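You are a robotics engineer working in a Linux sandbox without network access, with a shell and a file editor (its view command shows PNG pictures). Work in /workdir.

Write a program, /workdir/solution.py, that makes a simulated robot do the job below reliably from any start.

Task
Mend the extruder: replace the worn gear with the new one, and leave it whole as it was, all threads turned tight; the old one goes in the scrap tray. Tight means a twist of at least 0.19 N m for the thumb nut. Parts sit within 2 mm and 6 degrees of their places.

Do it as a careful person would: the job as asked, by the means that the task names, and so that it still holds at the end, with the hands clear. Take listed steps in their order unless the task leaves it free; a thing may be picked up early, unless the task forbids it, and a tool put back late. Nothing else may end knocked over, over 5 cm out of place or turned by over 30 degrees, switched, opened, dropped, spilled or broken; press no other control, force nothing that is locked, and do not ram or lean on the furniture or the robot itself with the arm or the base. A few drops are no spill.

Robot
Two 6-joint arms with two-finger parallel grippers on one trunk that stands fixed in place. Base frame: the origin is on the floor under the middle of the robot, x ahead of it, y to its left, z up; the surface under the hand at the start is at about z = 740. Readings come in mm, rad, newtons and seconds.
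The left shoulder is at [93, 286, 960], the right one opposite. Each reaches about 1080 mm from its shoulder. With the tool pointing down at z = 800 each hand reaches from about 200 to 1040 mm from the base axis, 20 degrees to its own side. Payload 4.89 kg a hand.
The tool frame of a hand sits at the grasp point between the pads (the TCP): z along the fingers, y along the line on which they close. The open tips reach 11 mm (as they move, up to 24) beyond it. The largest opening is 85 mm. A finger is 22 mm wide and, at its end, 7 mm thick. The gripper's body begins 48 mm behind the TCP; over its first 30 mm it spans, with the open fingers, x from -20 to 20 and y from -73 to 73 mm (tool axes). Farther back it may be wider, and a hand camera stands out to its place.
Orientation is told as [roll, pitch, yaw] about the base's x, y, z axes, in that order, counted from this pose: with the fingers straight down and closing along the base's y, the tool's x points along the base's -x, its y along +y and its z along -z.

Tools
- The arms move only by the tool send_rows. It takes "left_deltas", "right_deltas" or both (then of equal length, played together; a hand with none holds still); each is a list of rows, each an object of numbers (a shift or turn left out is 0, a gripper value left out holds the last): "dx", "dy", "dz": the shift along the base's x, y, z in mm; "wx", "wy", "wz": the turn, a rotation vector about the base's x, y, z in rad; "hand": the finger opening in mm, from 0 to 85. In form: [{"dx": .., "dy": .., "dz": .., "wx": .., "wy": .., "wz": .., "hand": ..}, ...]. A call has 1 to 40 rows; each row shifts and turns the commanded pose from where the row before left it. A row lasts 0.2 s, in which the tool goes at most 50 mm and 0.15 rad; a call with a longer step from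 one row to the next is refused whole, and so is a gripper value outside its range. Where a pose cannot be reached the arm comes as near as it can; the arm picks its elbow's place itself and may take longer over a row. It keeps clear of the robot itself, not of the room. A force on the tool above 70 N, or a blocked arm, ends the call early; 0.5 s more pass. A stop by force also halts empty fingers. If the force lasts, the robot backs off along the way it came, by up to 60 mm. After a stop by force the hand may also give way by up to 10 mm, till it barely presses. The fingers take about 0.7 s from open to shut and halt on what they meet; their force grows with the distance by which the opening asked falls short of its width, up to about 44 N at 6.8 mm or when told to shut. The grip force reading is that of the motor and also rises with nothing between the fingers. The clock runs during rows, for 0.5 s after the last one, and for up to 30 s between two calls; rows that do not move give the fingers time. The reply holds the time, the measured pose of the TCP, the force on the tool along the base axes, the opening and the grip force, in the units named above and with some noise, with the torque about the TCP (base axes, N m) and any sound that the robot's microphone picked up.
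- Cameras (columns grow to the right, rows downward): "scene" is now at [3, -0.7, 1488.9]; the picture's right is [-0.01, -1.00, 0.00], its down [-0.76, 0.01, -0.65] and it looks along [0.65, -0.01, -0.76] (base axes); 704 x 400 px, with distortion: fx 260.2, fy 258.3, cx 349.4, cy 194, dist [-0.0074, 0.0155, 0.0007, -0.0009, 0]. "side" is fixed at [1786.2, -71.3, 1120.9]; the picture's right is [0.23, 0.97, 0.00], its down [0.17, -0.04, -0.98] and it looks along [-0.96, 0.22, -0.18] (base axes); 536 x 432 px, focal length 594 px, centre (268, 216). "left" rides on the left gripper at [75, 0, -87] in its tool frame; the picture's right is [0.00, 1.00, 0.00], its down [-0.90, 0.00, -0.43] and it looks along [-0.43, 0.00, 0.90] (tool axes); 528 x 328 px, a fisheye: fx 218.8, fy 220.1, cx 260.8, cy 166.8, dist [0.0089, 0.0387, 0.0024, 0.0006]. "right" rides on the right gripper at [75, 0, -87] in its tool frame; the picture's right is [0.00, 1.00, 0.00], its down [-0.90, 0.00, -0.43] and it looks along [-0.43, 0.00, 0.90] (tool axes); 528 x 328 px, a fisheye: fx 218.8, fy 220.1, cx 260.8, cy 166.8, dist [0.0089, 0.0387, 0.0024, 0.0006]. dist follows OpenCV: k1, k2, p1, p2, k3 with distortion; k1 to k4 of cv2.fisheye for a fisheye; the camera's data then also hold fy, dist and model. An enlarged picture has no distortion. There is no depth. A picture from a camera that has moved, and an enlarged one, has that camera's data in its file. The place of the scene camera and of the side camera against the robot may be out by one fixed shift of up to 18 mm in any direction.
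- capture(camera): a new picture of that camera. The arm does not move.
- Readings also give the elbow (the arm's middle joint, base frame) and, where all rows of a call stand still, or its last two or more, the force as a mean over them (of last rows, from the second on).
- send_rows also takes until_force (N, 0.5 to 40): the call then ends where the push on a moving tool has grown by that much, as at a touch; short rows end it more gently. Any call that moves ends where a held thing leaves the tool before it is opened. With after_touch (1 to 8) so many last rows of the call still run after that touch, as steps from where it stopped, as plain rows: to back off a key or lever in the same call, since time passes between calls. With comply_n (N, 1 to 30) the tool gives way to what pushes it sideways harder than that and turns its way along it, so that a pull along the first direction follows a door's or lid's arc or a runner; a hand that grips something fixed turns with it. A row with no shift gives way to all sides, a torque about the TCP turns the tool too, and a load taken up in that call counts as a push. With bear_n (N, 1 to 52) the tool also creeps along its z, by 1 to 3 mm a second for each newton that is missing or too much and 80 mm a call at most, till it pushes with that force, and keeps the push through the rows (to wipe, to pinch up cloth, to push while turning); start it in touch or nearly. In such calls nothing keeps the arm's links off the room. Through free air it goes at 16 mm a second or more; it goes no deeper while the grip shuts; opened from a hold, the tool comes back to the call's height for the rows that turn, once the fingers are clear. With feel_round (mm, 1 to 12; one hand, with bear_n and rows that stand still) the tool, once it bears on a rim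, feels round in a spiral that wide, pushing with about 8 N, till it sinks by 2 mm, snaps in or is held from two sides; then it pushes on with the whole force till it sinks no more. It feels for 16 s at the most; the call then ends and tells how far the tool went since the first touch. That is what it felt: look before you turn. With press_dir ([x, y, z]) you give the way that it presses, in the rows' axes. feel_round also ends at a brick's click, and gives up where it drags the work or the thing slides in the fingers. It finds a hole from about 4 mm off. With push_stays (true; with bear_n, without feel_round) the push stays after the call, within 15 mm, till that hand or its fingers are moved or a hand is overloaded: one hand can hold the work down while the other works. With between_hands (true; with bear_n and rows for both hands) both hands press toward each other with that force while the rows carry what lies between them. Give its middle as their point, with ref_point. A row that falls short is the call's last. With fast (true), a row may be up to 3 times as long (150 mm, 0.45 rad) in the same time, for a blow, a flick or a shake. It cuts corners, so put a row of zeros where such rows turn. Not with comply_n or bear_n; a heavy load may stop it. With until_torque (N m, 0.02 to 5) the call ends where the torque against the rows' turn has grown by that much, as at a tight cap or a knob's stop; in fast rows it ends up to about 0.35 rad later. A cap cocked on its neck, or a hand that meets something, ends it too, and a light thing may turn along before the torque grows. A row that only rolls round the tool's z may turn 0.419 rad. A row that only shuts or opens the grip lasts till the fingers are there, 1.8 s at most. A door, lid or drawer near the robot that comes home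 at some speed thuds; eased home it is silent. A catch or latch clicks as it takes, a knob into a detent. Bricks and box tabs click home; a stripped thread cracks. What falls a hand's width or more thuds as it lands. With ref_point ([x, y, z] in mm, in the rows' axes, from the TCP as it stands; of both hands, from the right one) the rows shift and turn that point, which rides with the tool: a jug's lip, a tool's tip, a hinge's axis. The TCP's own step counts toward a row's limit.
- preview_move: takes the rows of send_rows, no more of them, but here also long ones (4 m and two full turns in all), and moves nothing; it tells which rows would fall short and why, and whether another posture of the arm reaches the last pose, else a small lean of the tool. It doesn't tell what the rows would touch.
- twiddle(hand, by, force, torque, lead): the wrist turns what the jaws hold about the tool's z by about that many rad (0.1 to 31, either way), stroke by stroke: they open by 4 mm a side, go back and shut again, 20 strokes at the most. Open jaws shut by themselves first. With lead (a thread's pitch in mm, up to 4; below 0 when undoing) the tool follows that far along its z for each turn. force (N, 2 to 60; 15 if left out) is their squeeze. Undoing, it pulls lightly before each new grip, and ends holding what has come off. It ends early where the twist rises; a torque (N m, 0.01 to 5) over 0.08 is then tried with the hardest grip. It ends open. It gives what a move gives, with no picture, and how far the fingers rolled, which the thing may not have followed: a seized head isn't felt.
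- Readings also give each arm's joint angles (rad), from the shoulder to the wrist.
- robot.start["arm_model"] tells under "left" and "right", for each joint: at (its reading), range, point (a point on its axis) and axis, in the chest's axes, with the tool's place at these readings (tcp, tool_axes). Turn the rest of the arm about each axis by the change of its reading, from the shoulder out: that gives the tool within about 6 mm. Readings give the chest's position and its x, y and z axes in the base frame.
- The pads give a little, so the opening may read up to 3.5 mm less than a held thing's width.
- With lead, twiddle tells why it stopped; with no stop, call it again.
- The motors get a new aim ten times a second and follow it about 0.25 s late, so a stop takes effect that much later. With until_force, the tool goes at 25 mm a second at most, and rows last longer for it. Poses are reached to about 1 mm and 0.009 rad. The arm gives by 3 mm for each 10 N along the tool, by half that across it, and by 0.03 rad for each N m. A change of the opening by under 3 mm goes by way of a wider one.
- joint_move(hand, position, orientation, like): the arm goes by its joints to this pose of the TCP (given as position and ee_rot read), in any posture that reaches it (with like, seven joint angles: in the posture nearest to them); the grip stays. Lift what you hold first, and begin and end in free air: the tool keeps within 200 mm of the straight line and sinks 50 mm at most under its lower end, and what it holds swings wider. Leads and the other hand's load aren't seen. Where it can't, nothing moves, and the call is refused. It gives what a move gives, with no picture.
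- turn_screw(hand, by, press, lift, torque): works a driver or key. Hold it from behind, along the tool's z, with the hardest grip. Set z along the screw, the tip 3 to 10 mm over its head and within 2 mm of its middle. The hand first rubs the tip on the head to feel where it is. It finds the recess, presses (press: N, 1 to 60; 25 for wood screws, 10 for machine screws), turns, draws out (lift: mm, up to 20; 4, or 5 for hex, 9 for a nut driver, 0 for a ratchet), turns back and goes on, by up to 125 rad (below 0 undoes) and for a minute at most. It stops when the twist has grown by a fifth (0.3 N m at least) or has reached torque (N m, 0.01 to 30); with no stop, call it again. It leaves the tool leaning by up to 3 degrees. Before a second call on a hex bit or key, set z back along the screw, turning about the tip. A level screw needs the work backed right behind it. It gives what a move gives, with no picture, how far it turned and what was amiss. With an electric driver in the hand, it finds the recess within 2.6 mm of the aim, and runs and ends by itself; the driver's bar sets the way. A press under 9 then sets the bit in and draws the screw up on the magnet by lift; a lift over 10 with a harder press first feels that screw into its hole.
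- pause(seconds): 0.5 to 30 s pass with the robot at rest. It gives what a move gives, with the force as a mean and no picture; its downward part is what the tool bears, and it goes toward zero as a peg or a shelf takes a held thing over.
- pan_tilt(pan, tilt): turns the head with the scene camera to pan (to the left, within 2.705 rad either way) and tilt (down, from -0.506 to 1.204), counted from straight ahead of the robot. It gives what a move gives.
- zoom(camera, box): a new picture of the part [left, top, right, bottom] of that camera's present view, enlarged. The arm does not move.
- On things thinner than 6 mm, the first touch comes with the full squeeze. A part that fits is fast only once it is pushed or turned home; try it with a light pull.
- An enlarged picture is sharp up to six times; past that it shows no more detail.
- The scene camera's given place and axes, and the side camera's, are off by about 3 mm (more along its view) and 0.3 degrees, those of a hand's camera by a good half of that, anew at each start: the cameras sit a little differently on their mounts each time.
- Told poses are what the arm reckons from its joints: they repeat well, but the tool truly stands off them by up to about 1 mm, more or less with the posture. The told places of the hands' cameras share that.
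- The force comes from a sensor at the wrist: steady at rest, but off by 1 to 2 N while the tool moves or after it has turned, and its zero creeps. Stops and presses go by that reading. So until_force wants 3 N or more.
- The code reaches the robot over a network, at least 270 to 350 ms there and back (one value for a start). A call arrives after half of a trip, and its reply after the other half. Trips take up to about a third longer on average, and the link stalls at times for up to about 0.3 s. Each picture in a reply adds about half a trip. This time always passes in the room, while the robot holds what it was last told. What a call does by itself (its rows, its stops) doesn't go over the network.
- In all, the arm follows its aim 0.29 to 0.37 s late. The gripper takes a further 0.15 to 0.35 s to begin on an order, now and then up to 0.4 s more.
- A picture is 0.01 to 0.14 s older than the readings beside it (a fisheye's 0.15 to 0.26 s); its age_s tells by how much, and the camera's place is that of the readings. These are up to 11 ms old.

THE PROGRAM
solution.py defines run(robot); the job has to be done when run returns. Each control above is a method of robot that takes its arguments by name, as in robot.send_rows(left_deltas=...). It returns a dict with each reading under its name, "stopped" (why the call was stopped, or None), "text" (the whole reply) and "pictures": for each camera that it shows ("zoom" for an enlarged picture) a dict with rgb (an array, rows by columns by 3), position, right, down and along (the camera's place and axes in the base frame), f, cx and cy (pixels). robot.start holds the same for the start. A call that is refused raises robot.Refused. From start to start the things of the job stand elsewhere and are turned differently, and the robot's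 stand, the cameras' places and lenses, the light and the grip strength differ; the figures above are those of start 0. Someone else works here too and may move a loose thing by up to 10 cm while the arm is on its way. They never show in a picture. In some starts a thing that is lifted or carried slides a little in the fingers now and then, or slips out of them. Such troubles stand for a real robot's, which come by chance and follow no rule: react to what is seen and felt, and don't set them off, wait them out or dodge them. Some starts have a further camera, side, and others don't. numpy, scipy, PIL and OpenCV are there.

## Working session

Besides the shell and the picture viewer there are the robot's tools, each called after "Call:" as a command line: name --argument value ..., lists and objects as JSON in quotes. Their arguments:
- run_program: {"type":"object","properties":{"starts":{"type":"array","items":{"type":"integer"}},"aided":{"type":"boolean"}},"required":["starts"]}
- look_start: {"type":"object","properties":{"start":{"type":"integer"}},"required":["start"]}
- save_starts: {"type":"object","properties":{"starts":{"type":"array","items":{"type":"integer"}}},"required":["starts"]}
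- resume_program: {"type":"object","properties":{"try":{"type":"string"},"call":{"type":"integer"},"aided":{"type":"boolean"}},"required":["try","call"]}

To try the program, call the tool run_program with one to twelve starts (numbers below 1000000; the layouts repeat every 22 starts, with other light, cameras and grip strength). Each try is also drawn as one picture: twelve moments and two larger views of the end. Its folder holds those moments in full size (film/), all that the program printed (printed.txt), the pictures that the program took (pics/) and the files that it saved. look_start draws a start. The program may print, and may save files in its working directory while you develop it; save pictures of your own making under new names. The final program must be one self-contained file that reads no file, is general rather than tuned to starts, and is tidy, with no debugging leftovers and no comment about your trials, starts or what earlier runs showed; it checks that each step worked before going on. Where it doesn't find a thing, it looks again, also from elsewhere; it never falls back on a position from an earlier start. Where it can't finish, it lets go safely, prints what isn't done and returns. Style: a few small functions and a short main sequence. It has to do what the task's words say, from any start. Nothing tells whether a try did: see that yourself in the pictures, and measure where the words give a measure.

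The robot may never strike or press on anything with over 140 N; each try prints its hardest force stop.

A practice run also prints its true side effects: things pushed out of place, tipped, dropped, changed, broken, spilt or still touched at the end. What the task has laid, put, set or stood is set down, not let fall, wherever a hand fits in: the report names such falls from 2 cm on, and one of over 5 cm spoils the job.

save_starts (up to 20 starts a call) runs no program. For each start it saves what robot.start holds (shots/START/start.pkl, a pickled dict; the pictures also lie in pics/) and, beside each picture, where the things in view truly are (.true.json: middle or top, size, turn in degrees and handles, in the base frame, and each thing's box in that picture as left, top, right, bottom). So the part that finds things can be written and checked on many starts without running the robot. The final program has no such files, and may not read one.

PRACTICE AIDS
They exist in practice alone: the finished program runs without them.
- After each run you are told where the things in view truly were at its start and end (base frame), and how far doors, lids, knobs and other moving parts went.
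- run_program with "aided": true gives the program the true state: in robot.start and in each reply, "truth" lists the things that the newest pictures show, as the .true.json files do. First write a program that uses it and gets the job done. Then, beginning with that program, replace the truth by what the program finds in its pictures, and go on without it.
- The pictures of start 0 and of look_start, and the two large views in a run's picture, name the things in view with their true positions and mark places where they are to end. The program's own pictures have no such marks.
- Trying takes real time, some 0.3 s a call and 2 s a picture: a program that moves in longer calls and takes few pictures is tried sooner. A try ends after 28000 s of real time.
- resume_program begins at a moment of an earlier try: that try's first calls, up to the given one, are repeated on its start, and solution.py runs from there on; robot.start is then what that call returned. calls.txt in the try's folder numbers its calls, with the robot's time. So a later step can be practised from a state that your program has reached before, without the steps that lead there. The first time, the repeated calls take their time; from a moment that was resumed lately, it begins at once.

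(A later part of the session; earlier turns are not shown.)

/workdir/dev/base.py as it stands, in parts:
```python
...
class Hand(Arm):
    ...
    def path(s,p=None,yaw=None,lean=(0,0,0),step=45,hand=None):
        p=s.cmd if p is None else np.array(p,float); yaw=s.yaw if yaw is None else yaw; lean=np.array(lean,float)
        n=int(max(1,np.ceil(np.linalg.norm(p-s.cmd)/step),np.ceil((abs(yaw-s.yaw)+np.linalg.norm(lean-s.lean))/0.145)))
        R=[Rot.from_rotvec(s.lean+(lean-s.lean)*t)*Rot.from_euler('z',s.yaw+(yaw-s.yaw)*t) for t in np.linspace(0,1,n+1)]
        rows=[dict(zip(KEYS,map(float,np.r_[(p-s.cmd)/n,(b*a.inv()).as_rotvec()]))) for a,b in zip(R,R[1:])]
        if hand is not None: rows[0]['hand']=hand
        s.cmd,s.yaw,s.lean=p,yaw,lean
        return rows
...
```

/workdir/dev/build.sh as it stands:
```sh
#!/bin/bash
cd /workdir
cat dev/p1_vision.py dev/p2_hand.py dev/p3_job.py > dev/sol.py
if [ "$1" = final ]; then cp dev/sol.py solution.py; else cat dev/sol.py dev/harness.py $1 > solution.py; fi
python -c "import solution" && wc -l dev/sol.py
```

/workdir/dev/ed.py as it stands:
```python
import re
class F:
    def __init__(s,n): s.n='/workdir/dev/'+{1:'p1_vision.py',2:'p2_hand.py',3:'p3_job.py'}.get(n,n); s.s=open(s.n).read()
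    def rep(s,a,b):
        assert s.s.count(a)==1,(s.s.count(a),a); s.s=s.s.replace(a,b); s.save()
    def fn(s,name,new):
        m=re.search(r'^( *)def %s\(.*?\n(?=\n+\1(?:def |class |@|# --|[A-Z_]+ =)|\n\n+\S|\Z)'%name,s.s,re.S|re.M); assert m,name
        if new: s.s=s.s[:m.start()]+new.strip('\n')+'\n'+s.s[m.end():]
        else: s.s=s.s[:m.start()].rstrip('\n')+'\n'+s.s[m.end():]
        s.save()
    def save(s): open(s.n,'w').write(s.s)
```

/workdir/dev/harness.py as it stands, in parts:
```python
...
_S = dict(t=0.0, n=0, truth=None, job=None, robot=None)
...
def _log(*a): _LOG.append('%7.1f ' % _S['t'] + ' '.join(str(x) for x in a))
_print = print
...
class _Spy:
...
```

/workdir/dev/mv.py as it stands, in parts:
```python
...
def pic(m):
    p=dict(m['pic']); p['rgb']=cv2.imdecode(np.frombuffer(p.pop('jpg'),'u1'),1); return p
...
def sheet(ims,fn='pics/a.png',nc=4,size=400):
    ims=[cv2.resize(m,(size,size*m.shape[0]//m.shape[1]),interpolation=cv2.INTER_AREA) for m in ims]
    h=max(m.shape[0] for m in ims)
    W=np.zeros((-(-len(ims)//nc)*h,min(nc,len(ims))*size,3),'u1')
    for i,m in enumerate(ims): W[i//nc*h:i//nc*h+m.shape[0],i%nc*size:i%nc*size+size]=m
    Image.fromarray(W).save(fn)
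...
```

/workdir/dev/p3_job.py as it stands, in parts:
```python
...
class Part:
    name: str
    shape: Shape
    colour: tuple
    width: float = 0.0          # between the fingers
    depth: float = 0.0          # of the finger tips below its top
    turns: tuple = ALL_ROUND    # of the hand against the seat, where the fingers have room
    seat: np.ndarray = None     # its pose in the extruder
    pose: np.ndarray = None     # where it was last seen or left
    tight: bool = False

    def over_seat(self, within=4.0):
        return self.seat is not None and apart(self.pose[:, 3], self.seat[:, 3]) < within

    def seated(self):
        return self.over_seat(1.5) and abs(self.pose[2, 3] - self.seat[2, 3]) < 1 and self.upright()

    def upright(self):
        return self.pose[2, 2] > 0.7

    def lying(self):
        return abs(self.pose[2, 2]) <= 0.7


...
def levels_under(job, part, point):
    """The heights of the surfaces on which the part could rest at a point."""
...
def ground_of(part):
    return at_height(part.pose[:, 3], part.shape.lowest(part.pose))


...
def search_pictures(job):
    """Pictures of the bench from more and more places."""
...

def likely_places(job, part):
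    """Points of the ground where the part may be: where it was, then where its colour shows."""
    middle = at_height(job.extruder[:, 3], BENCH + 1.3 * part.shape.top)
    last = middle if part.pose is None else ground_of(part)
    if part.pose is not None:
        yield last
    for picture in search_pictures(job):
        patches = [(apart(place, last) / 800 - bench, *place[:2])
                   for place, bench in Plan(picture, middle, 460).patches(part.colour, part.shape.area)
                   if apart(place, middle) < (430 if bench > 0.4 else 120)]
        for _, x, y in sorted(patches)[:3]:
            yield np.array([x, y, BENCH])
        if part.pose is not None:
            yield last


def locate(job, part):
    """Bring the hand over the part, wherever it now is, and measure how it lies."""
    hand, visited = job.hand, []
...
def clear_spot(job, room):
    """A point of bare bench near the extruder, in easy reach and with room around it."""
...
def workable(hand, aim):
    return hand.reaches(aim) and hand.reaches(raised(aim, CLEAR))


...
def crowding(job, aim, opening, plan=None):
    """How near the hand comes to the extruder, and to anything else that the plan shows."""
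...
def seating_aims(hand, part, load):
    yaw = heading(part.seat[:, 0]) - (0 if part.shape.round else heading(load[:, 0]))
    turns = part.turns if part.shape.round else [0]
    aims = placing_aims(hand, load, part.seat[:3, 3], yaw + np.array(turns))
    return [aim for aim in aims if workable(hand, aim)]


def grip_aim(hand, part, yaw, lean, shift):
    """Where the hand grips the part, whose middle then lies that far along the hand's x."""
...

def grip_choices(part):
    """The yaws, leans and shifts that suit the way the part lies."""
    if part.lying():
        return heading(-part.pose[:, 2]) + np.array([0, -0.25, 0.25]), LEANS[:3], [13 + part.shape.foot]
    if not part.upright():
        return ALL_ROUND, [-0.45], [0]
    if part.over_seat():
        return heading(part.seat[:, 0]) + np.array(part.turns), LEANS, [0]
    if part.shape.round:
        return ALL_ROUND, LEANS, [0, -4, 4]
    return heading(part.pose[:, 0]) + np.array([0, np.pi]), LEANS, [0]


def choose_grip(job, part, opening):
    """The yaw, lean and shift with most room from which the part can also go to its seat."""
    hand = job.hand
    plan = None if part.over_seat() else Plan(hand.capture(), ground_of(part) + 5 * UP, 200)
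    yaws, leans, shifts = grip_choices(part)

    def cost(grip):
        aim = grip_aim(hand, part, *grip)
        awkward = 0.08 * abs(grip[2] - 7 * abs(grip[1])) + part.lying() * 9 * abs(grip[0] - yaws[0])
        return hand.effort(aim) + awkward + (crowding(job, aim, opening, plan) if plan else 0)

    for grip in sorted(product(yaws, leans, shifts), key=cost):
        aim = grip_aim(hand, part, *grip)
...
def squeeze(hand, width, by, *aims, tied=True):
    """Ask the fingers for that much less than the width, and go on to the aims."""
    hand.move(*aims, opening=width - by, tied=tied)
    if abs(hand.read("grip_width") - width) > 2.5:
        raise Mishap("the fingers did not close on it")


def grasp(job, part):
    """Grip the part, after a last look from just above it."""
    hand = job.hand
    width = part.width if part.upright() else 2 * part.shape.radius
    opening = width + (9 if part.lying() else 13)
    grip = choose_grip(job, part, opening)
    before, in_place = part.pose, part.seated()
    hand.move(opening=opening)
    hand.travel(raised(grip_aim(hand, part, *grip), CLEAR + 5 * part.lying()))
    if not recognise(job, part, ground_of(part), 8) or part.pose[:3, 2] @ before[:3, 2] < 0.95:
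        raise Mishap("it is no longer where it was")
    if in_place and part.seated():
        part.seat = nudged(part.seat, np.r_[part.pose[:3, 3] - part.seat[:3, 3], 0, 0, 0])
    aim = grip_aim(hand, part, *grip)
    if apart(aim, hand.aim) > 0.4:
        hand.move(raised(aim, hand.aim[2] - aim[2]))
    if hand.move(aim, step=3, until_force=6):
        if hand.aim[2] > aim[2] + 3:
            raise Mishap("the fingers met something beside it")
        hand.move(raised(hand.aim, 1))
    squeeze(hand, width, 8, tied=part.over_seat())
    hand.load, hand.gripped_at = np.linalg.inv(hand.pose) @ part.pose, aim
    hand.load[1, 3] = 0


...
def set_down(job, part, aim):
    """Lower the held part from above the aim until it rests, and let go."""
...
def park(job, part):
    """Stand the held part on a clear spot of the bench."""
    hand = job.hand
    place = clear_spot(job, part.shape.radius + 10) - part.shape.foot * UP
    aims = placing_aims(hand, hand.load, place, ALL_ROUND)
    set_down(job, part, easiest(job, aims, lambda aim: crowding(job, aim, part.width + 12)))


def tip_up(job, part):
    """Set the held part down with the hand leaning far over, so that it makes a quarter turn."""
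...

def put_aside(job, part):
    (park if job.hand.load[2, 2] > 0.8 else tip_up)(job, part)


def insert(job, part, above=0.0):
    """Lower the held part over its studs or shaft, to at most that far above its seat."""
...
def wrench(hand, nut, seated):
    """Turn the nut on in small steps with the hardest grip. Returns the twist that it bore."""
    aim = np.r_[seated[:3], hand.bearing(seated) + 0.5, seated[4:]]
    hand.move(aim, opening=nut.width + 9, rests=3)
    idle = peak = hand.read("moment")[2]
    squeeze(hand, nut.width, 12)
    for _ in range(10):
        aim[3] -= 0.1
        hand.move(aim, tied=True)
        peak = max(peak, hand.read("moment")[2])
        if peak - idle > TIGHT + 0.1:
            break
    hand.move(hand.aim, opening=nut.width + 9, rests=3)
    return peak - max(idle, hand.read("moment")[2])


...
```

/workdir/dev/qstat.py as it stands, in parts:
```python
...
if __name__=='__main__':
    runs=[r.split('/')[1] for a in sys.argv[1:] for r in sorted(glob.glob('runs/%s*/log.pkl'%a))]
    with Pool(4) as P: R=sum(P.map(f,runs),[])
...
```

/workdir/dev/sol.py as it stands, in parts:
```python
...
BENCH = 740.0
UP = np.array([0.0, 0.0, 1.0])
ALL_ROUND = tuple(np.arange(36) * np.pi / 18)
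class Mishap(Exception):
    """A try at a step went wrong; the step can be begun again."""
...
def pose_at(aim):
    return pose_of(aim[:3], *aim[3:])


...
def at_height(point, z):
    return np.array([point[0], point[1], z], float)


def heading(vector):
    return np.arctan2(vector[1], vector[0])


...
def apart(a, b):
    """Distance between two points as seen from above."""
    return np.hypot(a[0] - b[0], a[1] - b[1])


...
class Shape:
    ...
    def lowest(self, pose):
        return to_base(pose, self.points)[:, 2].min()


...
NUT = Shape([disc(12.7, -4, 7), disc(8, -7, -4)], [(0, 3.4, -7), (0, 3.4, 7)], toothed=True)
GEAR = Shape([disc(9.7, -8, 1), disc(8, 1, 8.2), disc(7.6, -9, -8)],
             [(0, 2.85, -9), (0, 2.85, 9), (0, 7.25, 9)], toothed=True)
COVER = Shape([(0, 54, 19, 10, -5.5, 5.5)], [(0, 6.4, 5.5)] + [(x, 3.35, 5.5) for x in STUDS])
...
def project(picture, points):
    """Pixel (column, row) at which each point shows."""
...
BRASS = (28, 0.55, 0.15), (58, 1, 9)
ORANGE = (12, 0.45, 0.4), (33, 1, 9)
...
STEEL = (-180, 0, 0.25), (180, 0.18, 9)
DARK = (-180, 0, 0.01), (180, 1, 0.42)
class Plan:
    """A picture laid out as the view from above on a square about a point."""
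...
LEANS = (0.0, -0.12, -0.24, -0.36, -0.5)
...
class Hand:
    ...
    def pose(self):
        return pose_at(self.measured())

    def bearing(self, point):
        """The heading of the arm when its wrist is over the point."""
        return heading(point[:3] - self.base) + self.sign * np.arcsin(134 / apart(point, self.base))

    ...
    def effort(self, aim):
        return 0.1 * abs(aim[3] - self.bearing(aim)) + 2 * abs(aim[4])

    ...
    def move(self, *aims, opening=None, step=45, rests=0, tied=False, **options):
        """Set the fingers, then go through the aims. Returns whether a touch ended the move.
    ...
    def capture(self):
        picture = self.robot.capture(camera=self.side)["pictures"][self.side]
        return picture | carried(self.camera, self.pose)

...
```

Call:
run_program --starts '[112,115,117,118,119,120,121,122,123,124,125,127]' --aided true

```text
start 112: the program ran to its end; ended at 601 s after 247 calls; force stops 0; side effects: none; picture: runs/017_start112/film.png
truly, at the start (base frame, mm): new gear middle [737.0, 68.0, 749.0], turned -15.0 degrees; extruder cover middle [866.0, 145.0, 804.0], turned 135.0 degrees; thumb nut middle [897.0, 115.0, 817.0], turned 135.0 degrees; thumb nut middle [836.0, 175.0, 817.0], turned 135.0 degrees; scrap top [921.0, -73.0, 744.0], turned 109.0 degrees; leaflet middle [684.0, -146.0, 873.0], turned 135.0 degrees; spare part holder middle [619.0, 152.0, 750.0], turned 135.0 degrees
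truly, at the end (base frame, mm): new gear middle [866.0, 145.0, 787.0], turned 65.0 degrees; extruder cover middle [866.0, 144.0, 804.0], turned 135.0 degrees; thumb nut middle [897.0, 115.0, 817.0], turned -132.0 degrees; thumb nut middle [836.0, 175.0, 817.0], turned -48.0 degrees; worn gear middle [920.0, -74.0, 753.0], turned 68.0 degrees; scrap top [921.0, -73.0, 744.0], turned 109.0 degrees; green cloth middle [522.0, -664.0, 903.0], its own corners [[758.0, -681.0, 905.0], [517.0, -438.0, 903.0], [297.0, -645.0, 905.0], [539.0, -888.0, 903.0]], 100% lying open; leaflet middle [684.0, -146.0, 873.0], turned 135.0 degrees
288 new gear: stopped in row 11 (left hand): the held thing left the tool; the commanded pose is now the measured one
341 cover: stopped in row 11 (left hand): the held thing left the tool; the commanded pose is now the measured one
593 The extruder is mended.

start 115: the program ran to its end; ended at 641 s after 256 calls; force stops 0; side effects: none; picture: runs/017_start115/film.png
truly, at the start (base frame, mm): new gear middle [738.0, -60.0, 749.0], turned -33.0 degrees; extruder cover middle [831.0, 39.0, 804.0], turned 135.0 degrees; thumb nut middle [861.0, 8.0, 817.0], turned 135.0 degrees; thumb nut middle [800.0, 69.0, 817.0], turned 135.0 degrees; worn gear middle [831.0, 39.0, 787.0], turned 135.0 degrees; scrap top [866.0, -132.0, 744.0], turned 105.0 degrees; leaflet middle [603.0, -187.0, 873.0], turned 135.0 degrees; spare part holder middle [583.0, 46.0, 750.0], turned 135.0 degrees
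truly, at the end (base frame, mm): new gear middle [831.0, 39.0, 787.0], turned 32.0 degrees; extruder cover middle [831.0, 39.0, 804.0], turned 135.0 degrees; thumb nut middle [861.0, 8.0, 817.0], turned -103.0 degrees; thumb nut middle [800.0, 69.0, 817.0], turned -112.0 degrees; worn gear middle [864.0, -132.0, 753.0], turned 64.0 degrees; scrap top [866.0, -132.0, 744.0], turned 105.0 degrees; leaflet middle [603.0, -187.0, 873.0], turned 135.0 degrees; green cloth middle [487.0, -770.0, 903.0], its own corners [[723.0, -787.0, 905.0], [482.0, -544.0, 903.0], [262.0, -751.0, 905.0], [503.0, -994.0, 903.0]], 100% lying open
337 far thumb nut: it is no longer where it was
633 The extruder is mended.

start 117: the program ran to its end; ended at 573 s after 228 calls; force stops 0; side effects: none; picture: runs/017_start117/film.png
truly, at the start (base frame, mm): new gear middle [712.0, -76.0, 749.0], turned -78.0 degrees; extruder cover middle [760.0, 39.0, 804.0], turned 135.0 degrees; thumb nut middle [791.0, 8.0, 817.0], turned 135.0 degrees; thumb nut middle [730.0, 69.0, 817.0], turned 135.0 degrees; worn gear middle [760.0, 39.0, 787.0], turned 135.0 degrees; scrap top [833.0, -157.0, 744.0], turned 114.0 degrees; leaflet middle [493.0, -141.0, 873.0], turned 136.0 degrees; spare part holder middle [513.0, 46.0, 750.0], turned 135.0 degrees; scrap tray middle [833.0, -157.0, 751.0], turned 114.0 degrees; contour slice middle [875.0, -331.0, 745.0], turned 135.0 degrees; contour slice middle [930.0, -276.0, 745.0], turned 135.0 degrees
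truly, at the end (base frame, mm): new gear middle [760.0, 39.0, 787.0], turned -35.0 degrees; extruder cover middle [760.0, 38.0, 804.0], turned 135.0 degrees; thumb nut middle [791.0, 8.0, 817.0], turned -129.0 degrees; thumb nut middle [730.0, 69.0, 817.0], turned -90.0 degrees; worn gear middle [833.0, -158.0, 753.0], turned 61.0 degrees; scrap top [833.0, -157.0, 744.0], turned 114.0 degrees; leaflet middle [493.0, -141.0, 873.0], turned 136.0 degrees; green cloth middle [416.0, -770.0, 903.0], its own corners [[652.0, -787.0, 905.0], [411.0, -544.0, 903.0], [191.0, -751.0, 905.0], [433.0, -994.0, 903.0]], 100% lying open
284 new gear: it is no longer where it was
566 The extruder is mended.

start 118: the simulator could not run this start; take another

start 119: the program ran to its end; ended at 414 s after 206 calls; force stops 0; side effects: none; picture: runs/017_start119/film.png
truly, at the start (base frame, mm): new gear middle [729.0, 57.0, 749.0], turned 165.0 degrees; extruder cover middle [795.0, 74.0, 804.0], turned 135.0 degrees; thumb nut middle [826.0, 44.0, 817.0], turned 135.0 degrees; thumb nut middle [765.0, 105.0, 817.0], turned 135.0 degrees; worn gear middle [795.0, 74.0, 787.0], turned 135.0 degrees; scrap top [774.0, -84.0, 744.0], turned -32.0 degrees; leaflet middle [543.0, -138.0, 873.0], turned 137.0 degrees; spare part holder middle [548.0, 81.0, 750.0], turned 135.0 degrees; scrap tray middle [774.0, -84.0, 751.0], turned -32.0 degrees
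truly, at the end (base frame, mm): new gear middle [746.0, 41.0, 750.0], turned -112.0 degrees; extruder cover middle [593.0, 194.0, 745.0], turned 170.0 degrees; thumb nut middle [692.0, 178.0, 747.0], turned -54.0 degrees; thumb nut middle [687.0, 0.0, 747.0], turned -54.0 degrees; worn gear middle [774.0, -84.0, 753.0], turned 63.0 degrees; scrap top [774.0, -84.0, 744.0], turned -32.0 degrees; scrap tray middle [774.0, -84.0, 751.0], turned -32.0 degrees; leaflet middle [543.0, -138.0, 873.0], turned 137.0 degrees; green cloth middle [452.0, -735.0, 903.0], its own corners [[688.0, -752.0, 905.0], [446.0, -509.0, 903.0], [227.0, -716.0, 905.0], [468.0, -959.0, 903.0]], 100% lying open; spare part holder middle [548.0, 81.0, 750.0], turned 135.0 degrees
292 new gear: stopped in row 8 (left hand): the held thing left the tool; the commanded pose is now the measured one
313 new gear: the fingers met something beside it
325 new gear: the fingers met something beside it
337 new gear: the fingers met something beside it
349 new gear: the fingers met something beside it
362 new gear: the fingers met something beside it
372 new gear: the fingers met something beside it
384 new gear: the fingers met something beside it
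396 new gear: the fingers met something beside it
408 new gear: the fingers met something beside it
411 Stopped, because a step went wrong too often. Not done: put on the new gear, put on the cover, put on the far thumb nut, put on the near thumb nut, scrap the worn gear.

start 120: the program ran to its end; ended at 805 s after 266 calls; force stops 0; side effects: none; picture: runs/017_start120/film.png
truly, at the start (base frame, mm): new gear middle [706.0, -32.0, 749.0], turned -77.0 degrees; extruder cover middle [831.0, -32.0, 804.0], turned 135.0 degrees; thumb nut middle [861.0, -62.0, 817.0], turned 135.0 degrees; thumb nut middle [800.0, -1.0, 817.0], turned 135.0 degrees; worn gear middle [831.0, -32.0, 787.0], turned 135.0 degrees; scrap top [805.0, -195.0, 744.0], turned 136.0 degrees; leaflet middle [600.0, -264.0, 873.0], turned 134.0 degrees; scrap tray middle [805.0, -195.0, 751.0], turned 136.0 degrees; spare part holder middle [583.0, -25.0, 750.0], turned 135.0 degrees
truly, at the end (base frame, mm): new gear middle [831.0, -32.0, 787.0], turned 9.0 degrees; extruder cover middle [831.0, -32.0, 804.0], turned 135.0 degrees; thumb nut middle [861.0, -62.0, 817.0], turned -109.0 degrees; thumb nut middle [800.0, -1.0, 817.0], turned -64.0 degrees; worn gear middle [805.0, -197.0, 753.0], turned 57.0 degrees; scrap top [805.0, -196.0, 744.0], turned 136.0 degrees; leaflet middle [600.0, -264.0, 873.0], turned 134.0 degrees
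797 The extruder is mended.

start 121: the simulator could not run this start; take another

start 122: the program ran to its end; ended at 590 s after 220 calls; force stops 0; side effects: none; picture: runs/017_start122/film.png
truly, at the start (base frame, mm): new gear middle [691.0, -9.0, 749.0], turned 81.0 degrees; extruder cover middle [795.0, 74.0, 804.0], turned 135.0 degrees; thumb nut middle [826.0, 44.0, 817.0], turned 135.0 degrees; thumb nut middle [765.0, 105.0, 817.0], turned 135.0 degrees; worn gear middle [795.0, 74.0, 787.0], turned 135.0 degrees; scrap top [817.0, -138.0, 744.0], turned 111.0 degrees; leaflet middle [615.0, -220.0, 873.0], turned 133.0 degrees; spare part holder middle [548.0, 81.0, 750.0], turned 135.0 degrees; scrap tray middle [817.0, -138.0, 751.0], turned 111.0 degrees; contour slice middle [911.0, -295.0, 745.0], turned 135.0 degrees
truly, at the end (base frame, mm): new gear middle [796.0, 74.0, 787.0], turned 176.0 degrees; extruder cover middle [796.0, 74.0, 804.0], turned 135.0 degrees; thumb nut middle [826.0, 44.0, 817.0], turned -54.0 degrees; thumb nut middle [765.0, 105.0, 817.0], turned -22.0 degrees; worn gear middle [816.0, -135.0, 753.0], turned 62.0 degrees; scrap top [817.0, -138.0, 744.0], turned 111.0 degrees; green cloth middle [452.0, -735.0, 903.0], its own corners [[688.0, -752.0, 905.0], [446.0, -509.0, 903.0], [227.0, -716.0, 905.0], [468.0, -959.0, 903.0]], 100% lying open; leaflet middle [615.0, -220.0, 873.0], turned 133.0 degrees
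582 The extruder is mended.

start 123: the program ran to its end; ended at 559 s after 222 calls; force stops 0; side effects: none; picture: runs/017_start123/film.png
truly, at the start (base frame, mm): new gear middle [635.0, 276.0, 749.0], turned 178.0 degrees; extruder cover middle [831.0, 180.0, 804.0], turned 135.0 degrees; thumb nut middle [861.0, 150.0, 817.0], turned 135.0 degrees; thumb nut middle [800.0, 211.0, 817.0], turned 135.0 degrees; scrap top [691.0, 135.0, 744.0], turned -43.0 degrees; leaflet middle [595.0, -56.0, 873.0], turned 135.0 degrees; spare part holder middle [583.0, 187.0, 750.0], turned 135.0 degrees; scrap tray middle [691.0, 135.0, 751.0], turned -43.0 degrees
truly, at the end (base frame, mm): new gear middle [831.0, 180.0, 787.0], turned -137.0 degrees; extruder cover middle [831.0, 180.0, 804.0], turned 135.0 degrees; thumb nut middle [861.0, 150.0, 817.0], turned -53.0 degrees; thumb nut middle [800.0, 211.0, 817.0], turned -86.0 degrees; worn gear middle [691.0, 136.0, 753.0], turned 76.0 degrees; scrap top [691.0, 135.0, 744.0], turned -43.0 degrees; green cloth middle [487.0, -629.0, 903.0], its own corners [[723.0, -645.0, 905.0], [482.0, -403.0, 903.0], [262.0, -610.0, 905.0], [503.0, -853.0, 903.0]], 100% lying open; spare part holder middle [583.0, 187.0, 750.0], turned 135.0 degrees
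554 The extruder is mended.

start 124: the program ran to its end; ended at 596 s after 224 calls; force stops 0; side effects: none; picture: runs/017_start124/film.png
truly, at the start (base frame, mm): new gear middle [619.0, 129.0, 749.0], turned -11.0 degrees; extruder cover middle [760.0, 39.0, 804.0], turned 135.0 degrees; thumb nut middle [791.0, 8.0, 817.0], turned 135.0 degrees; thumb nut middle [730.0, 69.0, 817.0], turned 135.0 degrees; worn gear middle [760.0, 39.0, 787.0], turned 135.0 degrees; scrap top [860.0, -143.0, 744.0], turned 110.0 degrees; leaflet middle [487.0, -153.0, 873.0], turned 136.0 degrees; spare part holder middle [513.0, 46.0, 750.0], turned 135.0 degrees; scrap tray middle [860.0, -143.0, 751.0], turned 110.0 degrees; contour slice middle [875.0, -331.0, 745.0], turned 135.0 degrees; contour slice middle [930.0, -276.0, 745.0], turned 135.0 degrees
truly, at the end (base frame, mm): new gear middle [760.0, 39.0, 787.0], turned 44.0 degrees; extruder cover middle [760.0, 39.0, 804.0], turned 135.0 degrees; thumb nut middle [791.0, 8.0, 817.0], turned -65.0 degrees; thumb nut middle [730.0, 69.0, 817.0], turned -97.0 degrees; worn gear middle [861.0, -144.0, 753.0], turned 63.0 degrees; scrap top [860.0, -143.0, 744.0], turned 110.0 degrees; leaflet middle [487.0, -153.0, 873.0], turned 136.0 degrees; green cloth middle [416.0, -770.0, 903.0], its own corners [[652.0, -787.0, 905.0], [411.0, -544.0, 903.0], [191.0, -751.0, 905.0], [433.0, -994.0, 903.0]], 100% lying open
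588 The extruder is mended.

start 125: the program ran to its end; ended at 594 s after 221 calls; force stops 0; side effects: none; picture: runs/017_start125/film.png
truly, at the start (base frame, mm): new gear middle [634.0, 55.0, 749.0], turned 117.0 degrees; extruder cover middle [831.0, 39.0, 804.0], turned 135.0 degrees; thumb nut middle [861.0, 8.0, 817.0], turned 135.0 degrees; thumb nut middle [800.0, 69.0, 817.0], turned 135.0 degrees; worn gear middle [831.0, 39.0, 787.0], turned 135.0 degrees; scrap top [738.0, -18.0, 744.0], turned -143.0 degrees; leaflet middle [625.0, -196.0, 873.0], turned 134.0 degrees; scrap tray middle [738.0, -18.0, 751.0], turned -143.0 degrees; contour slice middle [946.0, -331.0, 745.0], turned 135.0 degrees; spare part holder middle [583.0, 46.0, 750.0], turned 135.0 degrees; contour slice middle [1001.0, -276.0, 745.0], turned 135.0 degrees
truly, at the end (base frame, mm): new gear middle [831.0, 39.0, 787.0], turned 152.0 degrees; extruder cover middle [831.0, 39.0, 804.0], turned 135.0 degrees; thumb nut middle [861.0, 8.0, 817.0], turned -160.0 degrees; thumb nut middle [800.0, 69.0, 817.0], turned -133.0 degrees; worn gear middle [739.0, -16.0, 753.0], turned 66.0 degrees; scrap top [738.0, -18.0, 744.0], turned -143.0 degrees; leaflet middle [625.0, -196.0, 873.0], turned 134.0 degrees; green cloth middle [487.0, -770.0, 903.0], its own corners [[723.0, -787.0, 905.0], [482.0, -544.0, 903.0], [262.0, -751.0, 905.0], [503.0, -994.0, 903.0]], 100% lying open
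587 The extruder is mended.

start 127: the program ran to its end; ended at 584 s after 221 calls; force stops 0; side effects: none; picture: runs/017_start127/film.png
truly, at the start (base frame, mm): new gear middle [589.0, -16.0, 749.0], turned 166.0 degrees; extruder cover middle [795.0, 74.0, 804.0], turned 135.0 degrees; thumb nut middle [826.0, 44.0, 817.0], turned 135.0 degrees; thumb nut middle [765.0, 105.0, 817.0], turned 135.0 degrees; worn gear middle [795.0, 74.0, 787.0], turned 135.0 degrees; scrap top [761.0, -75.0, 744.0], turned 58.0 degrees; leaflet middle [559.0, -160.0, 873.0], turned 136.0 degrees; spare part holder middle [548.0, 81.0, 750.0], turned 135.0 degrees; scrap tray middle [761.0, -75.0, 751.0], turned 58.0 degrees
truly, at the end (base frame, mm): new gear middle [796.0, 74.0, 787.0], turned -129.0 degrees; extruder cover middle [796.0, 74.0, 804.0], turned 135.0 degrees; thumb nut middle [826.0, 44.0, 817.0], turned -50.0 degrees; thumb nut middle [765.0, 105.0, 817.0], turned -31.0 degrees; worn gear middle [760.0, -74.0, 753.0], turned 64.0 degrees; scrap top [761.0, -75.0, 744.0], turned 58.0 degrees; green cloth middle [452.0, -735.0, 903.0], its own corners [[688.0, -752.0, 905.0], [446.0, -509.0, 903.0], [227.0, -716.0, 905.0], [468.0, -959.0, 903.0]], 100% lying open; leaflet middle [559.0, -160.0, 873.0], turned 136.0 degrees
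576 The extruder is mended.
```

```bash
cd /workdir; python dev/lg.py 017_start119 "see_to new" 328; python dev/lg.py 017_start112 "see_to new" "see_to far" "STOP|POSE|LOAD"; grep -h "< wrench" runs/01[67]*/log.txt | awk '{printf "%.2f ",$4}'; echo; for r in runs/017*; do echo -n "$r "; grep -E "> check_load" -A3 $r/log.txt | grep LOAD | sed -E 's/.*\[ *\S+ +\S+ +([-0-9.]+).*/\1/' | tr '\n' ' '; echo; done
```

```text
 270.8 > see_to new gear put_on
 270.8 P5
 275.3 #110 n6 [722.5 57.6 868.3] y-0.321 F 0 0 -1 w 27.9 g 0.0 
 275.3 M22 GEAR q 0.78 [728.58 57.09 749.28] tilt 0.4/-27 yaw -15.9 
 275.3 POSE new gear [728.72 57.03 749.] yaw -22.3  TRUE new gear [729.0 57.0 749.0] yaw 165.0 tilt 0
 275.3 > grasp new gear
 275.3 P6
 275.3 < choose_grip [0.87 -0.12 0.]
 279.1 #113 n1 h29.0 [722.5 57.4 868.2] y-0.321 F 0 0 -2 w 28.8 g 0.1 
 283.2 #114 n16 [728.6 57.6 795.4] [0.0 -0.117 0.876] F -2 -3 -2 w 28.8 g 0.2 
 283.2 M23 GEAR q 0.86 [728.63 56.76 748.68] tilt 1.0/25 yaw -20.0 
 283.2 POSE new gear [728.62 56.66 749.] yaw -38.0  TRUE new gear [729.0 57.0 749.0] yaw 165.0 tilt 0
 285.2 #116 n1 [728.5 56.7 795.6] [0.0 -0.117 0.876] F -2 -2 -2 w 28.8 g 0.1 
 287.6 #117 n7 uf=6 [729.4 56.7 775.6] [0.0 -0.117 0.876] F 0 -1 0 w 28.8 g 0.1 
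 289.3 #118 n1 h8.0 [729.3 56.7 775.7] [0.0 -0.119 0.876] F 0 0 0 w 16.1 g 25.0 
 289.3 LOAD new gear [-3.64 0. -26.46] tilt 6.8/0 yaw -88.2
 289.3 > insert new gear
 291.6 #119 n14 [729.2 56.8 867.3] [0.0 -0.117 0.876] F 0 0 -1 w 7.9 g 0.0 STOP stopped in row 8 (left hand): the held thing left the tool; the commanded pose is now the measured one 
 291.6 PRINT new gear: stopped in row 8 (left hand): the held thing left the tool; the commanded pose is now the measured one
 291.6 > free_hand new gear
 292.7 #120 n1 h8.0 [729.2 56.7 867.2] [0.0 -0.117 0.876] F 0 0 -1 w 7.9 g 0.0 
 294.2 #121 n1 h19.9 [729.2 56.7 867.2] [0.0 -0.117 0.876] F 0 0 -1 w 20.0 g 0.0 
 295.8 #122 n3 [729.3 56.6 887.1] [0.0 -0.117 0.876] F 0 0 -1 w 20.0 g 0.1 
 297.3 #123 n3 [729.3 56.6 887.1] [0.0 -0.117 0.876] F 0 -1 0 w 20.0 g 0.0 
 297.3 M24 GEAR q 0.46 [739.55 63.62 845.69] tilt 87.1/130 yaw 135.3 
 297.3 M25 GEAR q 0.51 [783.24 132.88 742.25] tilt 83.8/137 yaw 148.0 
 297.3 P7
 301.4 #126 n5 [741.6 41.9 867.8] y1.168 F 0 -1 -1 w 20.0 g 0.1 
 301.4 M26 GEAR q 0.61 [746.83 41.96 746.66] tilt 101.8/-45 yaw 144.8 
 301.4 POSE new gear [746.83 41.96 746.66] tilt 101.8/-45 yaw 144.8  TRUE new gear [746.0 41.0 750.0] yaw -112.0 tilt 104
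 301.4 > grasp new gear
 301.4 P8
 301.4 < choose_grip [2.1 0. 4.]
 304.4 #129 n1 h28.4 [741.6 41.9 867.8] y1.168 F 0 -1 -1 w 28.8 g 0.2 
 308.0 #130 n13 [748.9 38.9 790.3] y2.105 F -2 -2 -1 w 28.8 g 0.1 
 308.0 M27 GEAR q 0.68 [746.55 41.01 750.41] tilt 104.3/-45 yaw 131.7 
 308.0 POSE new gear [746.55 41.01 750.41] tilt 104.3/-45 yaw 131.7  TRUE new gear [746.0 41.0 750.0] yaw -112.0 tilt 104
 310.0 #132 n1 [748.9 38.0 790.4] y2.105 F -2 -3 -1 w 28.8 g 0.1 
 312.8 #133 n8 uf=6 [748.4 37.7 772.2] y2.105 F 0 0 1 w 28.8 g 0.1 TOUCH
 312.8 PRINT new gear: the fingers met something beside it
 312.8 > free_hand new gear
 313.9 #134 n1 h28.4 [748.5 37.8 772.2] y2.105 F 0 0 1 w 28.8 g 0.0 
 315.9 #135 n5 [747.8 38.0 867.6] y2.105 F 0 0 0 w 28.8 g 0.1 
 315.9 M28 GEAR q 0.62 [745.59 42.22 748.24] tilt 104.9/-45 yaw 136.6 
 315.9 POSE new gear [745.59 42.22 748.24] tilt 104.9/-45 yaw 136.6  TRUE new gear [746.0 41.0 750.0] yaw -112.0 tilt 104
 315.9 > grasp new gear
 315.9 P9
 315.9 < choose_grip [2.11 0. 4.]
 318.4 #138 n1 h28.4 [747.8 38.0 867.5] y2.105 F 0 0 0 w 28.8 g 0.0 
 320.1 #139 n4 [748.4 38.6 791.6] y2.105 F 1 0 0 w 28.8 g 0.2 
 320.1 M29 GEAR q 0.70 [746.6 40.92 750.43] tilt 104.3/-45 yaw 130.8 
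 320.1 POSE new gear [746.6 40.92 750.43] tilt 104.3/-45 yaw 130.8  TRUE new gear [746.0 41.0 750.0] yaw -112.0 tilt 104
 322.1 #141 n1 [748.3 37.6 791.9] y2.112 F 0 0 0 w 28.8 g 0.0 
 324.8 #142 n8 uf=6 [748.3 37.8 772.2] y2.11 F 0 0 1 w 28.8 g 0.1 TOUCH
 324.8 PRINT new gear: the fingers met something beside it
 324.8 > free_hand new gear
 326.0 #143 n1 h28.4 [748.4 37.9 772.2] y2.11 F 0 0 0 w 28.8 g 0.0 
 327.9 #144 n5 [748.5 37.5 867.4] y2.11 F 0 0 0 w 28.8 g 0.0 
 327.9 M30 GEAR q 0.63 [745.83 41.94 748.45] tilt 105.0/-45 yaw 136.5 
 327.9 POSE new gear [745.83 41.94 748.45] tilt 105.0/-45 yaw 136.5  TRUE new gear [746.0 41.0 750.0] yaw -112.0 tilt 104
 327.9 > grasp new gear
 327.9 P10
 327.9 < choose_grip [2.11 -0.24 4.]
 273.0 POSE new gear [736.52 68.6 749.] yaw -28.0  TRUE new gear [737.0 68.0 749.0] yaw -15.0 tilt 0
 279.4 POSE new gear [736.55 68.49 749.] yaw -27.3  TRUE new gear [737.0 68.0 749.0] yaw -15.0 tilt 0
 284.9 LOAD new gear [0.13 0. -26.3] tilt 0.2/135 yaw 12.5
 287.8 #118 n23 [752.0 77.7 867.8] y-0.516 F -1 0 0 w 7.6 g 0.0 STOP stopped in row 11 (left hand): the held thing left the tool; the commanded pose is now the measured one 
 297.6 POSE new gear [727.33 55.38 749.] yaw -17.7  TRUE new gear [728.0 55.0 749.0] yaw 0.0 tilt 0
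 303.2 POSE new gear [727.63 55.48 749.] yaw -18.7  TRUE new gear [728.0 55.0 749.0] yaw 0.0 tilt 0
 308.7 LOAD new gear [0.07 0. -25.4] tilt 0.2/-34 yaw 1.4
 313.7 LOAD new gear [0.07 0. -26.19] tilt 0.2/-34 yaw 1.4
 325.0 POSE new gear [865.89 145.69 787.] yaw -7.4 seat [-0.16 0.17 0.] TRUE new gear [866.0 145.0 787.0] yaw 65.0 tilt 0
 328.6 POSE cover [705.6 243.38 745.5] yaw -0.0  TRUE cover [706.0 243.0 745.0] yaw 180.0 tilt 0
 333.1 POSE cover [705.83 243.44 745.5] yaw -0.0  TRUE cover [706.0 243.0 745.0] yaw 180.0 tilt 0
 338.4 LOAD cover [0.07 0. -19.31] tilt 0.4/-67 yaw 0.2
 341.4 #149 n18 [761.9 207.6 867.9] y-0.278 F 0 0 0 w 29.5 g 0.0 STOP stopped in row 11 (left hand): the held thing left the tool; the commanded pose is now the measured one 
 350.5 POSE cover [711.36 252.04 745.5] yaw 4.3  TRUE cover [712.0 251.0 745.0] yaw -176.0 tilt 0
 355.6 POSE cover [711.19 251.81 745.5] yaw 4.3  TRUE cover [712.0 251.0 745.0] yaw -176.0 tilt 0
 360.8 LOAD cover [0.03 0. -19.9] tilt 0.1/0 yaw 0.1
 365.4 LOAD cover [0.03 0. -19.54] tilt 0.1/0 yaw 0.1
 371.4 #167 n15 uf=5 [865.9 145.0 824.4] y-0.789 F 0 0 0 w 37.9 g 35.0 TOUCH
 376.1 POSE cover [866.14 144.89 804.5] yaw -45.2 seat [0.17 -0.54 0.] TRUE cover [866.0 144.0 804.0] yaw 135.0 tilt 0
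0.36 0.36 0.35 0.33 0.27 0.28 0.34 0.34 0.33 0.28 0.37 0.40 0.33 0.31 0.33 0.37 0.35 0.34 0.31 0.31 0.37 0.32 0.32 0.37 0.34 0.33 0.32 0.35 0.31 0.38 
runs/017_start112 
runs/017_start115 
runs/017_start117 
runs/017_start119 
runs/017_start120 
runs/017_start122 
runs/017_start123 
runs/017_start124 
runs/017_start125 
runs/017_start127 
```

```bash
cd /workdir; python dev/mv.py 017_start119 R6 22 R8 27 R9 P9 25 24; for r in runs/017*; do echo -n "$r "; grep LOAD $r/log.txt | sed -E 's/.*\[ *\S+ +\S+ +([-0-9.]+).*/\1/' | awk '{printf "%.0f ",$1}'; echo; done; grep -h "heard" runs/01[67]*/log.txt | sed 's/.*heard/heard/' | sort | uniq -c
```

```text
runs/017_start112 -19 -19 -19 -26 -26 -25 -26 -19 -20 -20 -19 -19 -19 -19 
runs/017_start115 -20 -20 -20 -25 -25 -25 -20 -20 -19 -19 -20 -19 
runs/017_start117 -20 -20 -20 -25 -25 -25 -20 -19 -19 -19 -19 -19 
runs/017_start119 -19 -19 -19 -25 -26 
runs/017_start120 -20 -21 -20 -26 -26 -26 -20 -20 -21 -20 -20 -19 
runs/017_start122 -19 -19 -20 -25 -25 -25 -19 -19 -19 -19 -20 -20 
runs/017_start123 -20 -19 -20 -25 -25 -25 -20 -19 -19 -20 -20 -19 
runs/017_start124 -20 -19 -19 -26 -25 -25 -19 -19 -20 -19 -20 -20 
runs/017_start125 -19 -20 -20 -25 -25 -25 -20 -20 -20 -20 -20 -19 
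runs/017_start127 -19 -20 -20 -26 -26 -26 -20 -19 -19 -19 -19 -19 
      1 heard: thud
```

View /workdir/pics/a.png

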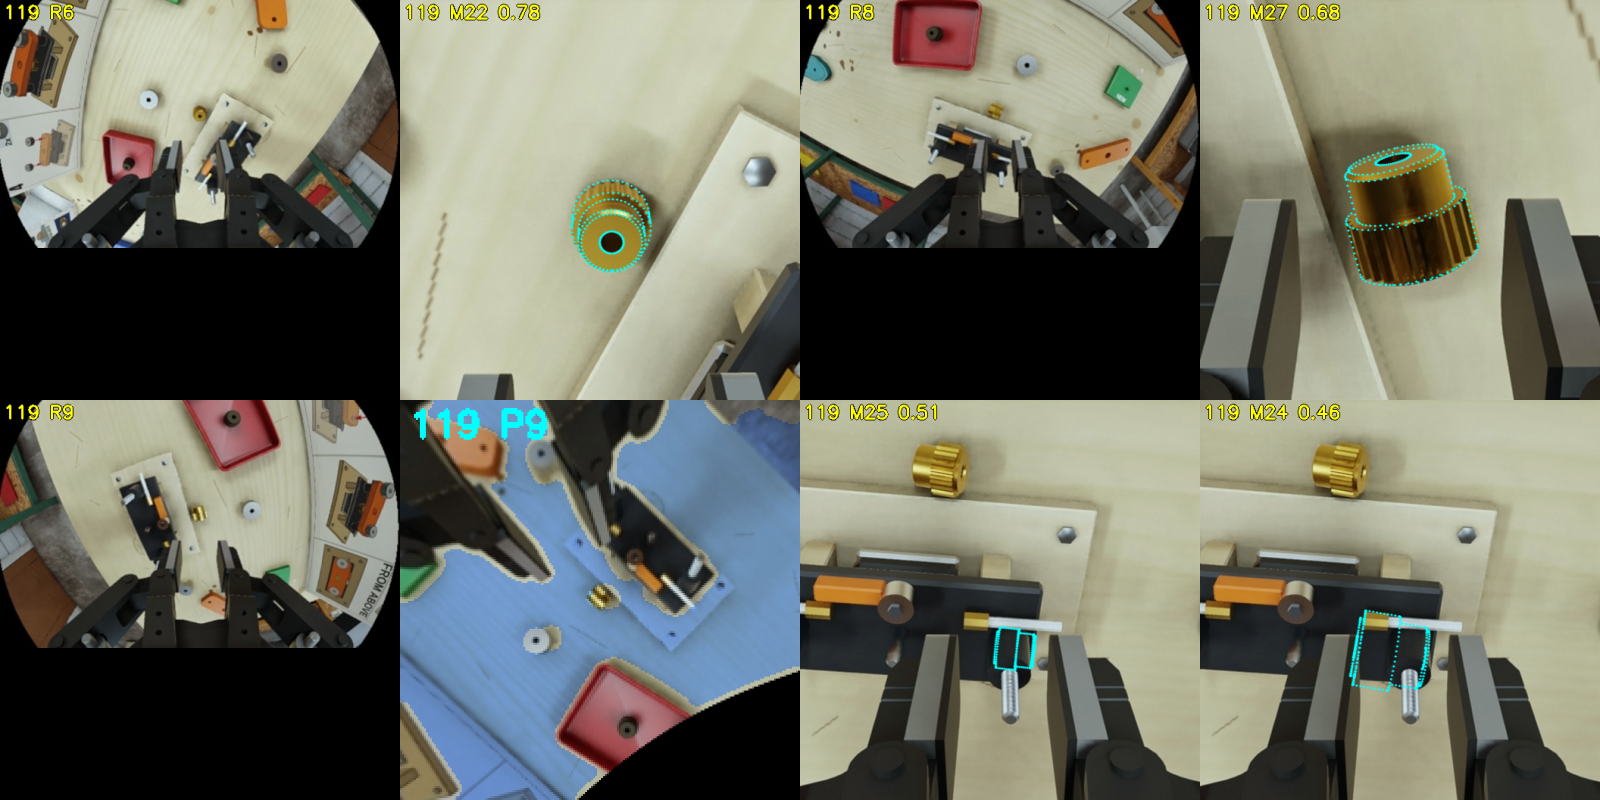

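```bash
cd /workdir/dev; python - <<'E'
from ed import F
f=F(3)
f.rep('''    tight: bool = False
''','''    tight: bool = False
    blocked: tuple = ()         # aims at which the hand has just failed to grip it
''')
f.fn('grip_choices','''
def grip_choices(part):
    """The yaws, leans and shifts that suit the way the part lies."""
    if part.lying():
        shift = 13 + part.shape.foot
        return heading(-part.pose[:, 2]) + np.arange(4) * np.pi / 2, LEANS[:3], [shift, -shift]
    if not part.upright():
        return ALL_ROUND, [-0.45], [0]
    if part.over_seat():
        return heading(part.seat[:, 0]) + np.array(part.turns), LEANS, [0]
    if part.shape.round:
        return ALL_ROUND, LEANS, [0, -4, 4]
    return heading(part.pose[:, 0]) + np.array([0, np.pi]), LEANS, [0, -15, 15, -30, 30]


def grip_width(part, yaw):
    if part.upright():
        return part.width
    by_the_ends = abs(part.pose[:2, 2] @ [-np.sin(yaw), np.cos(yaw)]) > 0.7
    return part.shape.top - part.shape.foot if by_the_ends else 2 * part.shape.radius


def grip_opening(part, yaw):
    return grip_width(part, yaw) + (10 if part.lying() else 13)
''')
f.fn('choose_grip','''
def choose_grip(job, part):
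    """The yaw, lean and shift with most room from which the part can also go to its seat."""
    hand = job.hand
    plan = None if part.over_seat() else Plan(hand.capture(), ground_of(part) + 5 * UP, 200)
    yaws, leans, shifts = grip_choices(part)

    def cost(grip):
        yaw, lean, shift = grip
        aim = grip_aim(hand, part, *grip)
        return (hand.effort(aim) + 0.08 * abs(shift - shifts[0] - 7 * abs(lean))
                + (2.5 if part.lying() and yaw != yaws[0] else 0)
                + (crowding(job, aim, grip_opening(part, yaw), plan) if plan else 0)
                + sum(4 * np.cos(aim[3] - old[3])**8 / (1 + (apart(aim, old) / 12)**2)
                      for old in part.blocked))

    for grip in sorted(product(yaws, leans, shifts), key=cost):
        aim = grip_aim(hand, part, *grip)
        load = np.linalg.inv(pose_at(aim)) @ part.pose
        if workable(hand, aim) and (not part.upright()
                                    or 3 * len(seating_aims(hand, part, load)) >= len(part.turns)):
            return grip
    raise Mishap("it is out of reach")
''')
f.rep('''    width = part.width if part.upright() else 2 * part.shape.radius
    opening = width + (9 if part.lying() else 13)
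    grip = choose_grip(job, part, opening)
    before, in_place = part.pose, part.seated()
    hand.move(opening=opening)
''','''    grip = choose_grip(job, part)
    before, in_place = part.pose, part.seated()
    hand.move(opening=grip_opening(part, grip[0]))
''')
f.rep('''    if apart(aim, hand.aim) > 0.4:
''','''    part.blocked += (aim,)
    if apart(aim, hand.aim) > 0.4:
''')
f.rep('''    squeeze(hand, width, 8, tied=part.over_seat())
''','''    squeeze(hand, grip_width(part, grip[0]), 8, tied=part.over_seat())
    part.blocked = ()
''')
f.fn('put_aside','''
def lay_down(job, part):
    """Lay the held part on a clear spot, where it can be gripped the right way round."""
    hand, place = job.hand, clear_spot(job, 40)
    height = BENCH - part.shape.lowest(hand.load)
    set_down(job, part, np.r_[place[:2], height, hand.bearing(place) + np.pi / 4, 0, 0])


def put_aside(job, part):
    """Set the held part down on the bench, upright or a step nearer to it."""
    axis = job.hand.load[:3, 2]
    if axis[2] > 0.7:
        park(job, part)
    elif min(axis[0], axis[2]) < -0.6:
        tip_up(job, part)
    else:
        lay_down(job, part)
''')
f.rep('''    if not part.upright():
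        tip_up(job, part)''','''    if not part.upright():
        put_aside(job, part)''')
f.fn('likely_places','''
def likely_places(job, part):
    """Points of the ground where the part may be: where it was, then where its colour shows."""
    middle = at_height(job.extruder[:, 3], BENCH + 1.3 * part.shape.top)
    last = middle
    if part.pose is not None:
        last = ground_of(part)
        last[2] = min(levels_under(job, part, last), key=lambda z: abs(z - last[2]))
        yield last
    for picture in search_pictures(job):
        patches = Plan(picture, middle, 460).patches(part.colour, part.shape.area)
        places = [(apart(place, last) / 800 - bench, *place[:2]) for place, bench in patches
                  if apart(place, middle) < (430 if bench > 0.4 else 120)]
        for _, x, y in sorted(places)[:3]:
            yield np.array([x, y, BENCH])
        if part.pose is not None:
            yield last
''')
f.rep("    for _ in range(10):\n        try:","    for _ in range(16):\n        try:")
E
cat > x_drop.py <<'E'

# ---- fault injection
_rng = np.random.default_rng()
_S['plan_drop'] = False; _S['drops'] = {}
_g2 = grasp
def grasp(job, part):
    _g2(job, part)
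    n = _S['drops'].get(part.name, 0)
    _S['plan_drop'] = part.upright() and n < 1 and _rng.random() < ((0.5 if part is job.worn_gear else 0.0) if part.over_seat() else 0.3 if part is job.cover else 0.9)
    _S['part'] = part; _S['late'] = part.over_seat()
_ga = _Spy.__getattr__
def _ga2(s, name):
    call = _ga(s, name)
    if name != 'send_rows': return call
    def c(**k):
        rows = k.get('left_deltas', [])
        if _S['plan_drop'] and len(k) == 1 and len(rows) > 8 and 'hand' not in rows[0]:
            _S['plan_drop'] = False; p = _S['part']; _S['drops'][p.name] = _S['drops'].get(p.name, 0) + 1
            i = int(_rng.integers(2, 6)); w = _S['job'].hand.opening
            rows = [dict(r) for r in rows[:i + 6]]; rows[i]['hand'] = w + 16
            _log('INJECT', p.name, i)
            call(left_deltas=rows); r = call(left_deltas=[{'hand': w}]); r['stopped'] = 'injected drop'
            return r
        return call(**k)
    return c
_Spy.__getattr__ = _ga2
def print(*a): 
    _log('PRINT', *a)
    if not str(a[0]).endswith('injected drop'): _print('%.0f' % _S['t'], str(a[0])[:900 if 'Error' in str(a[0]) else 70])
E
./build.sh dev/x_drop.py; cd ..; cat > dev/pstat.py <<'E'
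import sys; sys.path.insert(0,'dev')
from mv import *
from collections import Counter
C=Counter(); miss=[]
for n in [r.split('/')[1] for a in sys.argv[1:] for r in sorted(glob.glob('runs/%s*/log.pkl'%a))]:
    M,P=load(n); ex=[m for m in M if m['shape']=='CLOSED'][-1]['pose']
    for j,m in enumerate(P[1:],1):
        p=pic(m); cam='hand' if p.get('model')=='fisheye' else 'scene'
        for name,sh,col in (('thumb nut',NUT,STEEL),('new gear',GEAR,BRASS),('extruder cover',COVER,ORANGE),('worn gear',GEAR,DARK)):
            S=lambda L:{tuple(t['centre']) for k in L for t in k['truth'] or [] if t['name']==name and t['centre'][2]<755}
            T=S([k for k in M if k['t']<=m['t']])&S([k for k in M if k['t']>=m['t']])
            if not T: continue
            mid=at_height(ex[:,3],BENCH+1.3*sh.top); pl=list(Plan(p,mid,460).patches(col,sh.area))
            for c in T:
                u,v=project(p,c); H,W=p['rgb'].shape[:2]
                if not(10<u<W-10 and 10<v<(H-10 if cam=='scene' else 180)): continue
                ok=any(apart(a,c)<20 for a,b in pl); C[name,cam,ok]+=1
                if not ok:
                    im=cv2.getRectSubPix(p['rgb'],(50,50),(float(u),float(v))); im=cv2.resize(im,(150,150)); cv2.putText(im,n[9:]+' P%d'%j,(2,14),0,.5,(0,255,255),1); miss.append(im)
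for k in sorted(C): print(k,C[k])
sheet(miss[:70],nc=10,size=150)
E
python dev/pstat.py 016 017
```

```text
1156 dev/sol.py
('extruder cover', 'hand', True) 29
('extruder cover', 'scene', False) 11
('extruder cover', 'scene', True) 28
('new gear', 'hand', True) 29
('new gear', 'scene', False) 2
('new gear', 'scene', True) 77
('thumb nut', 'hand', False) 32
('thumb nut', 'hand', True) 60
('thumb nut', 'scene', False) 119
('thumb nut', 'scene', True) 15
('worn gear', 'hand', True) 14
('worn gear', 'scene', True) 27
```

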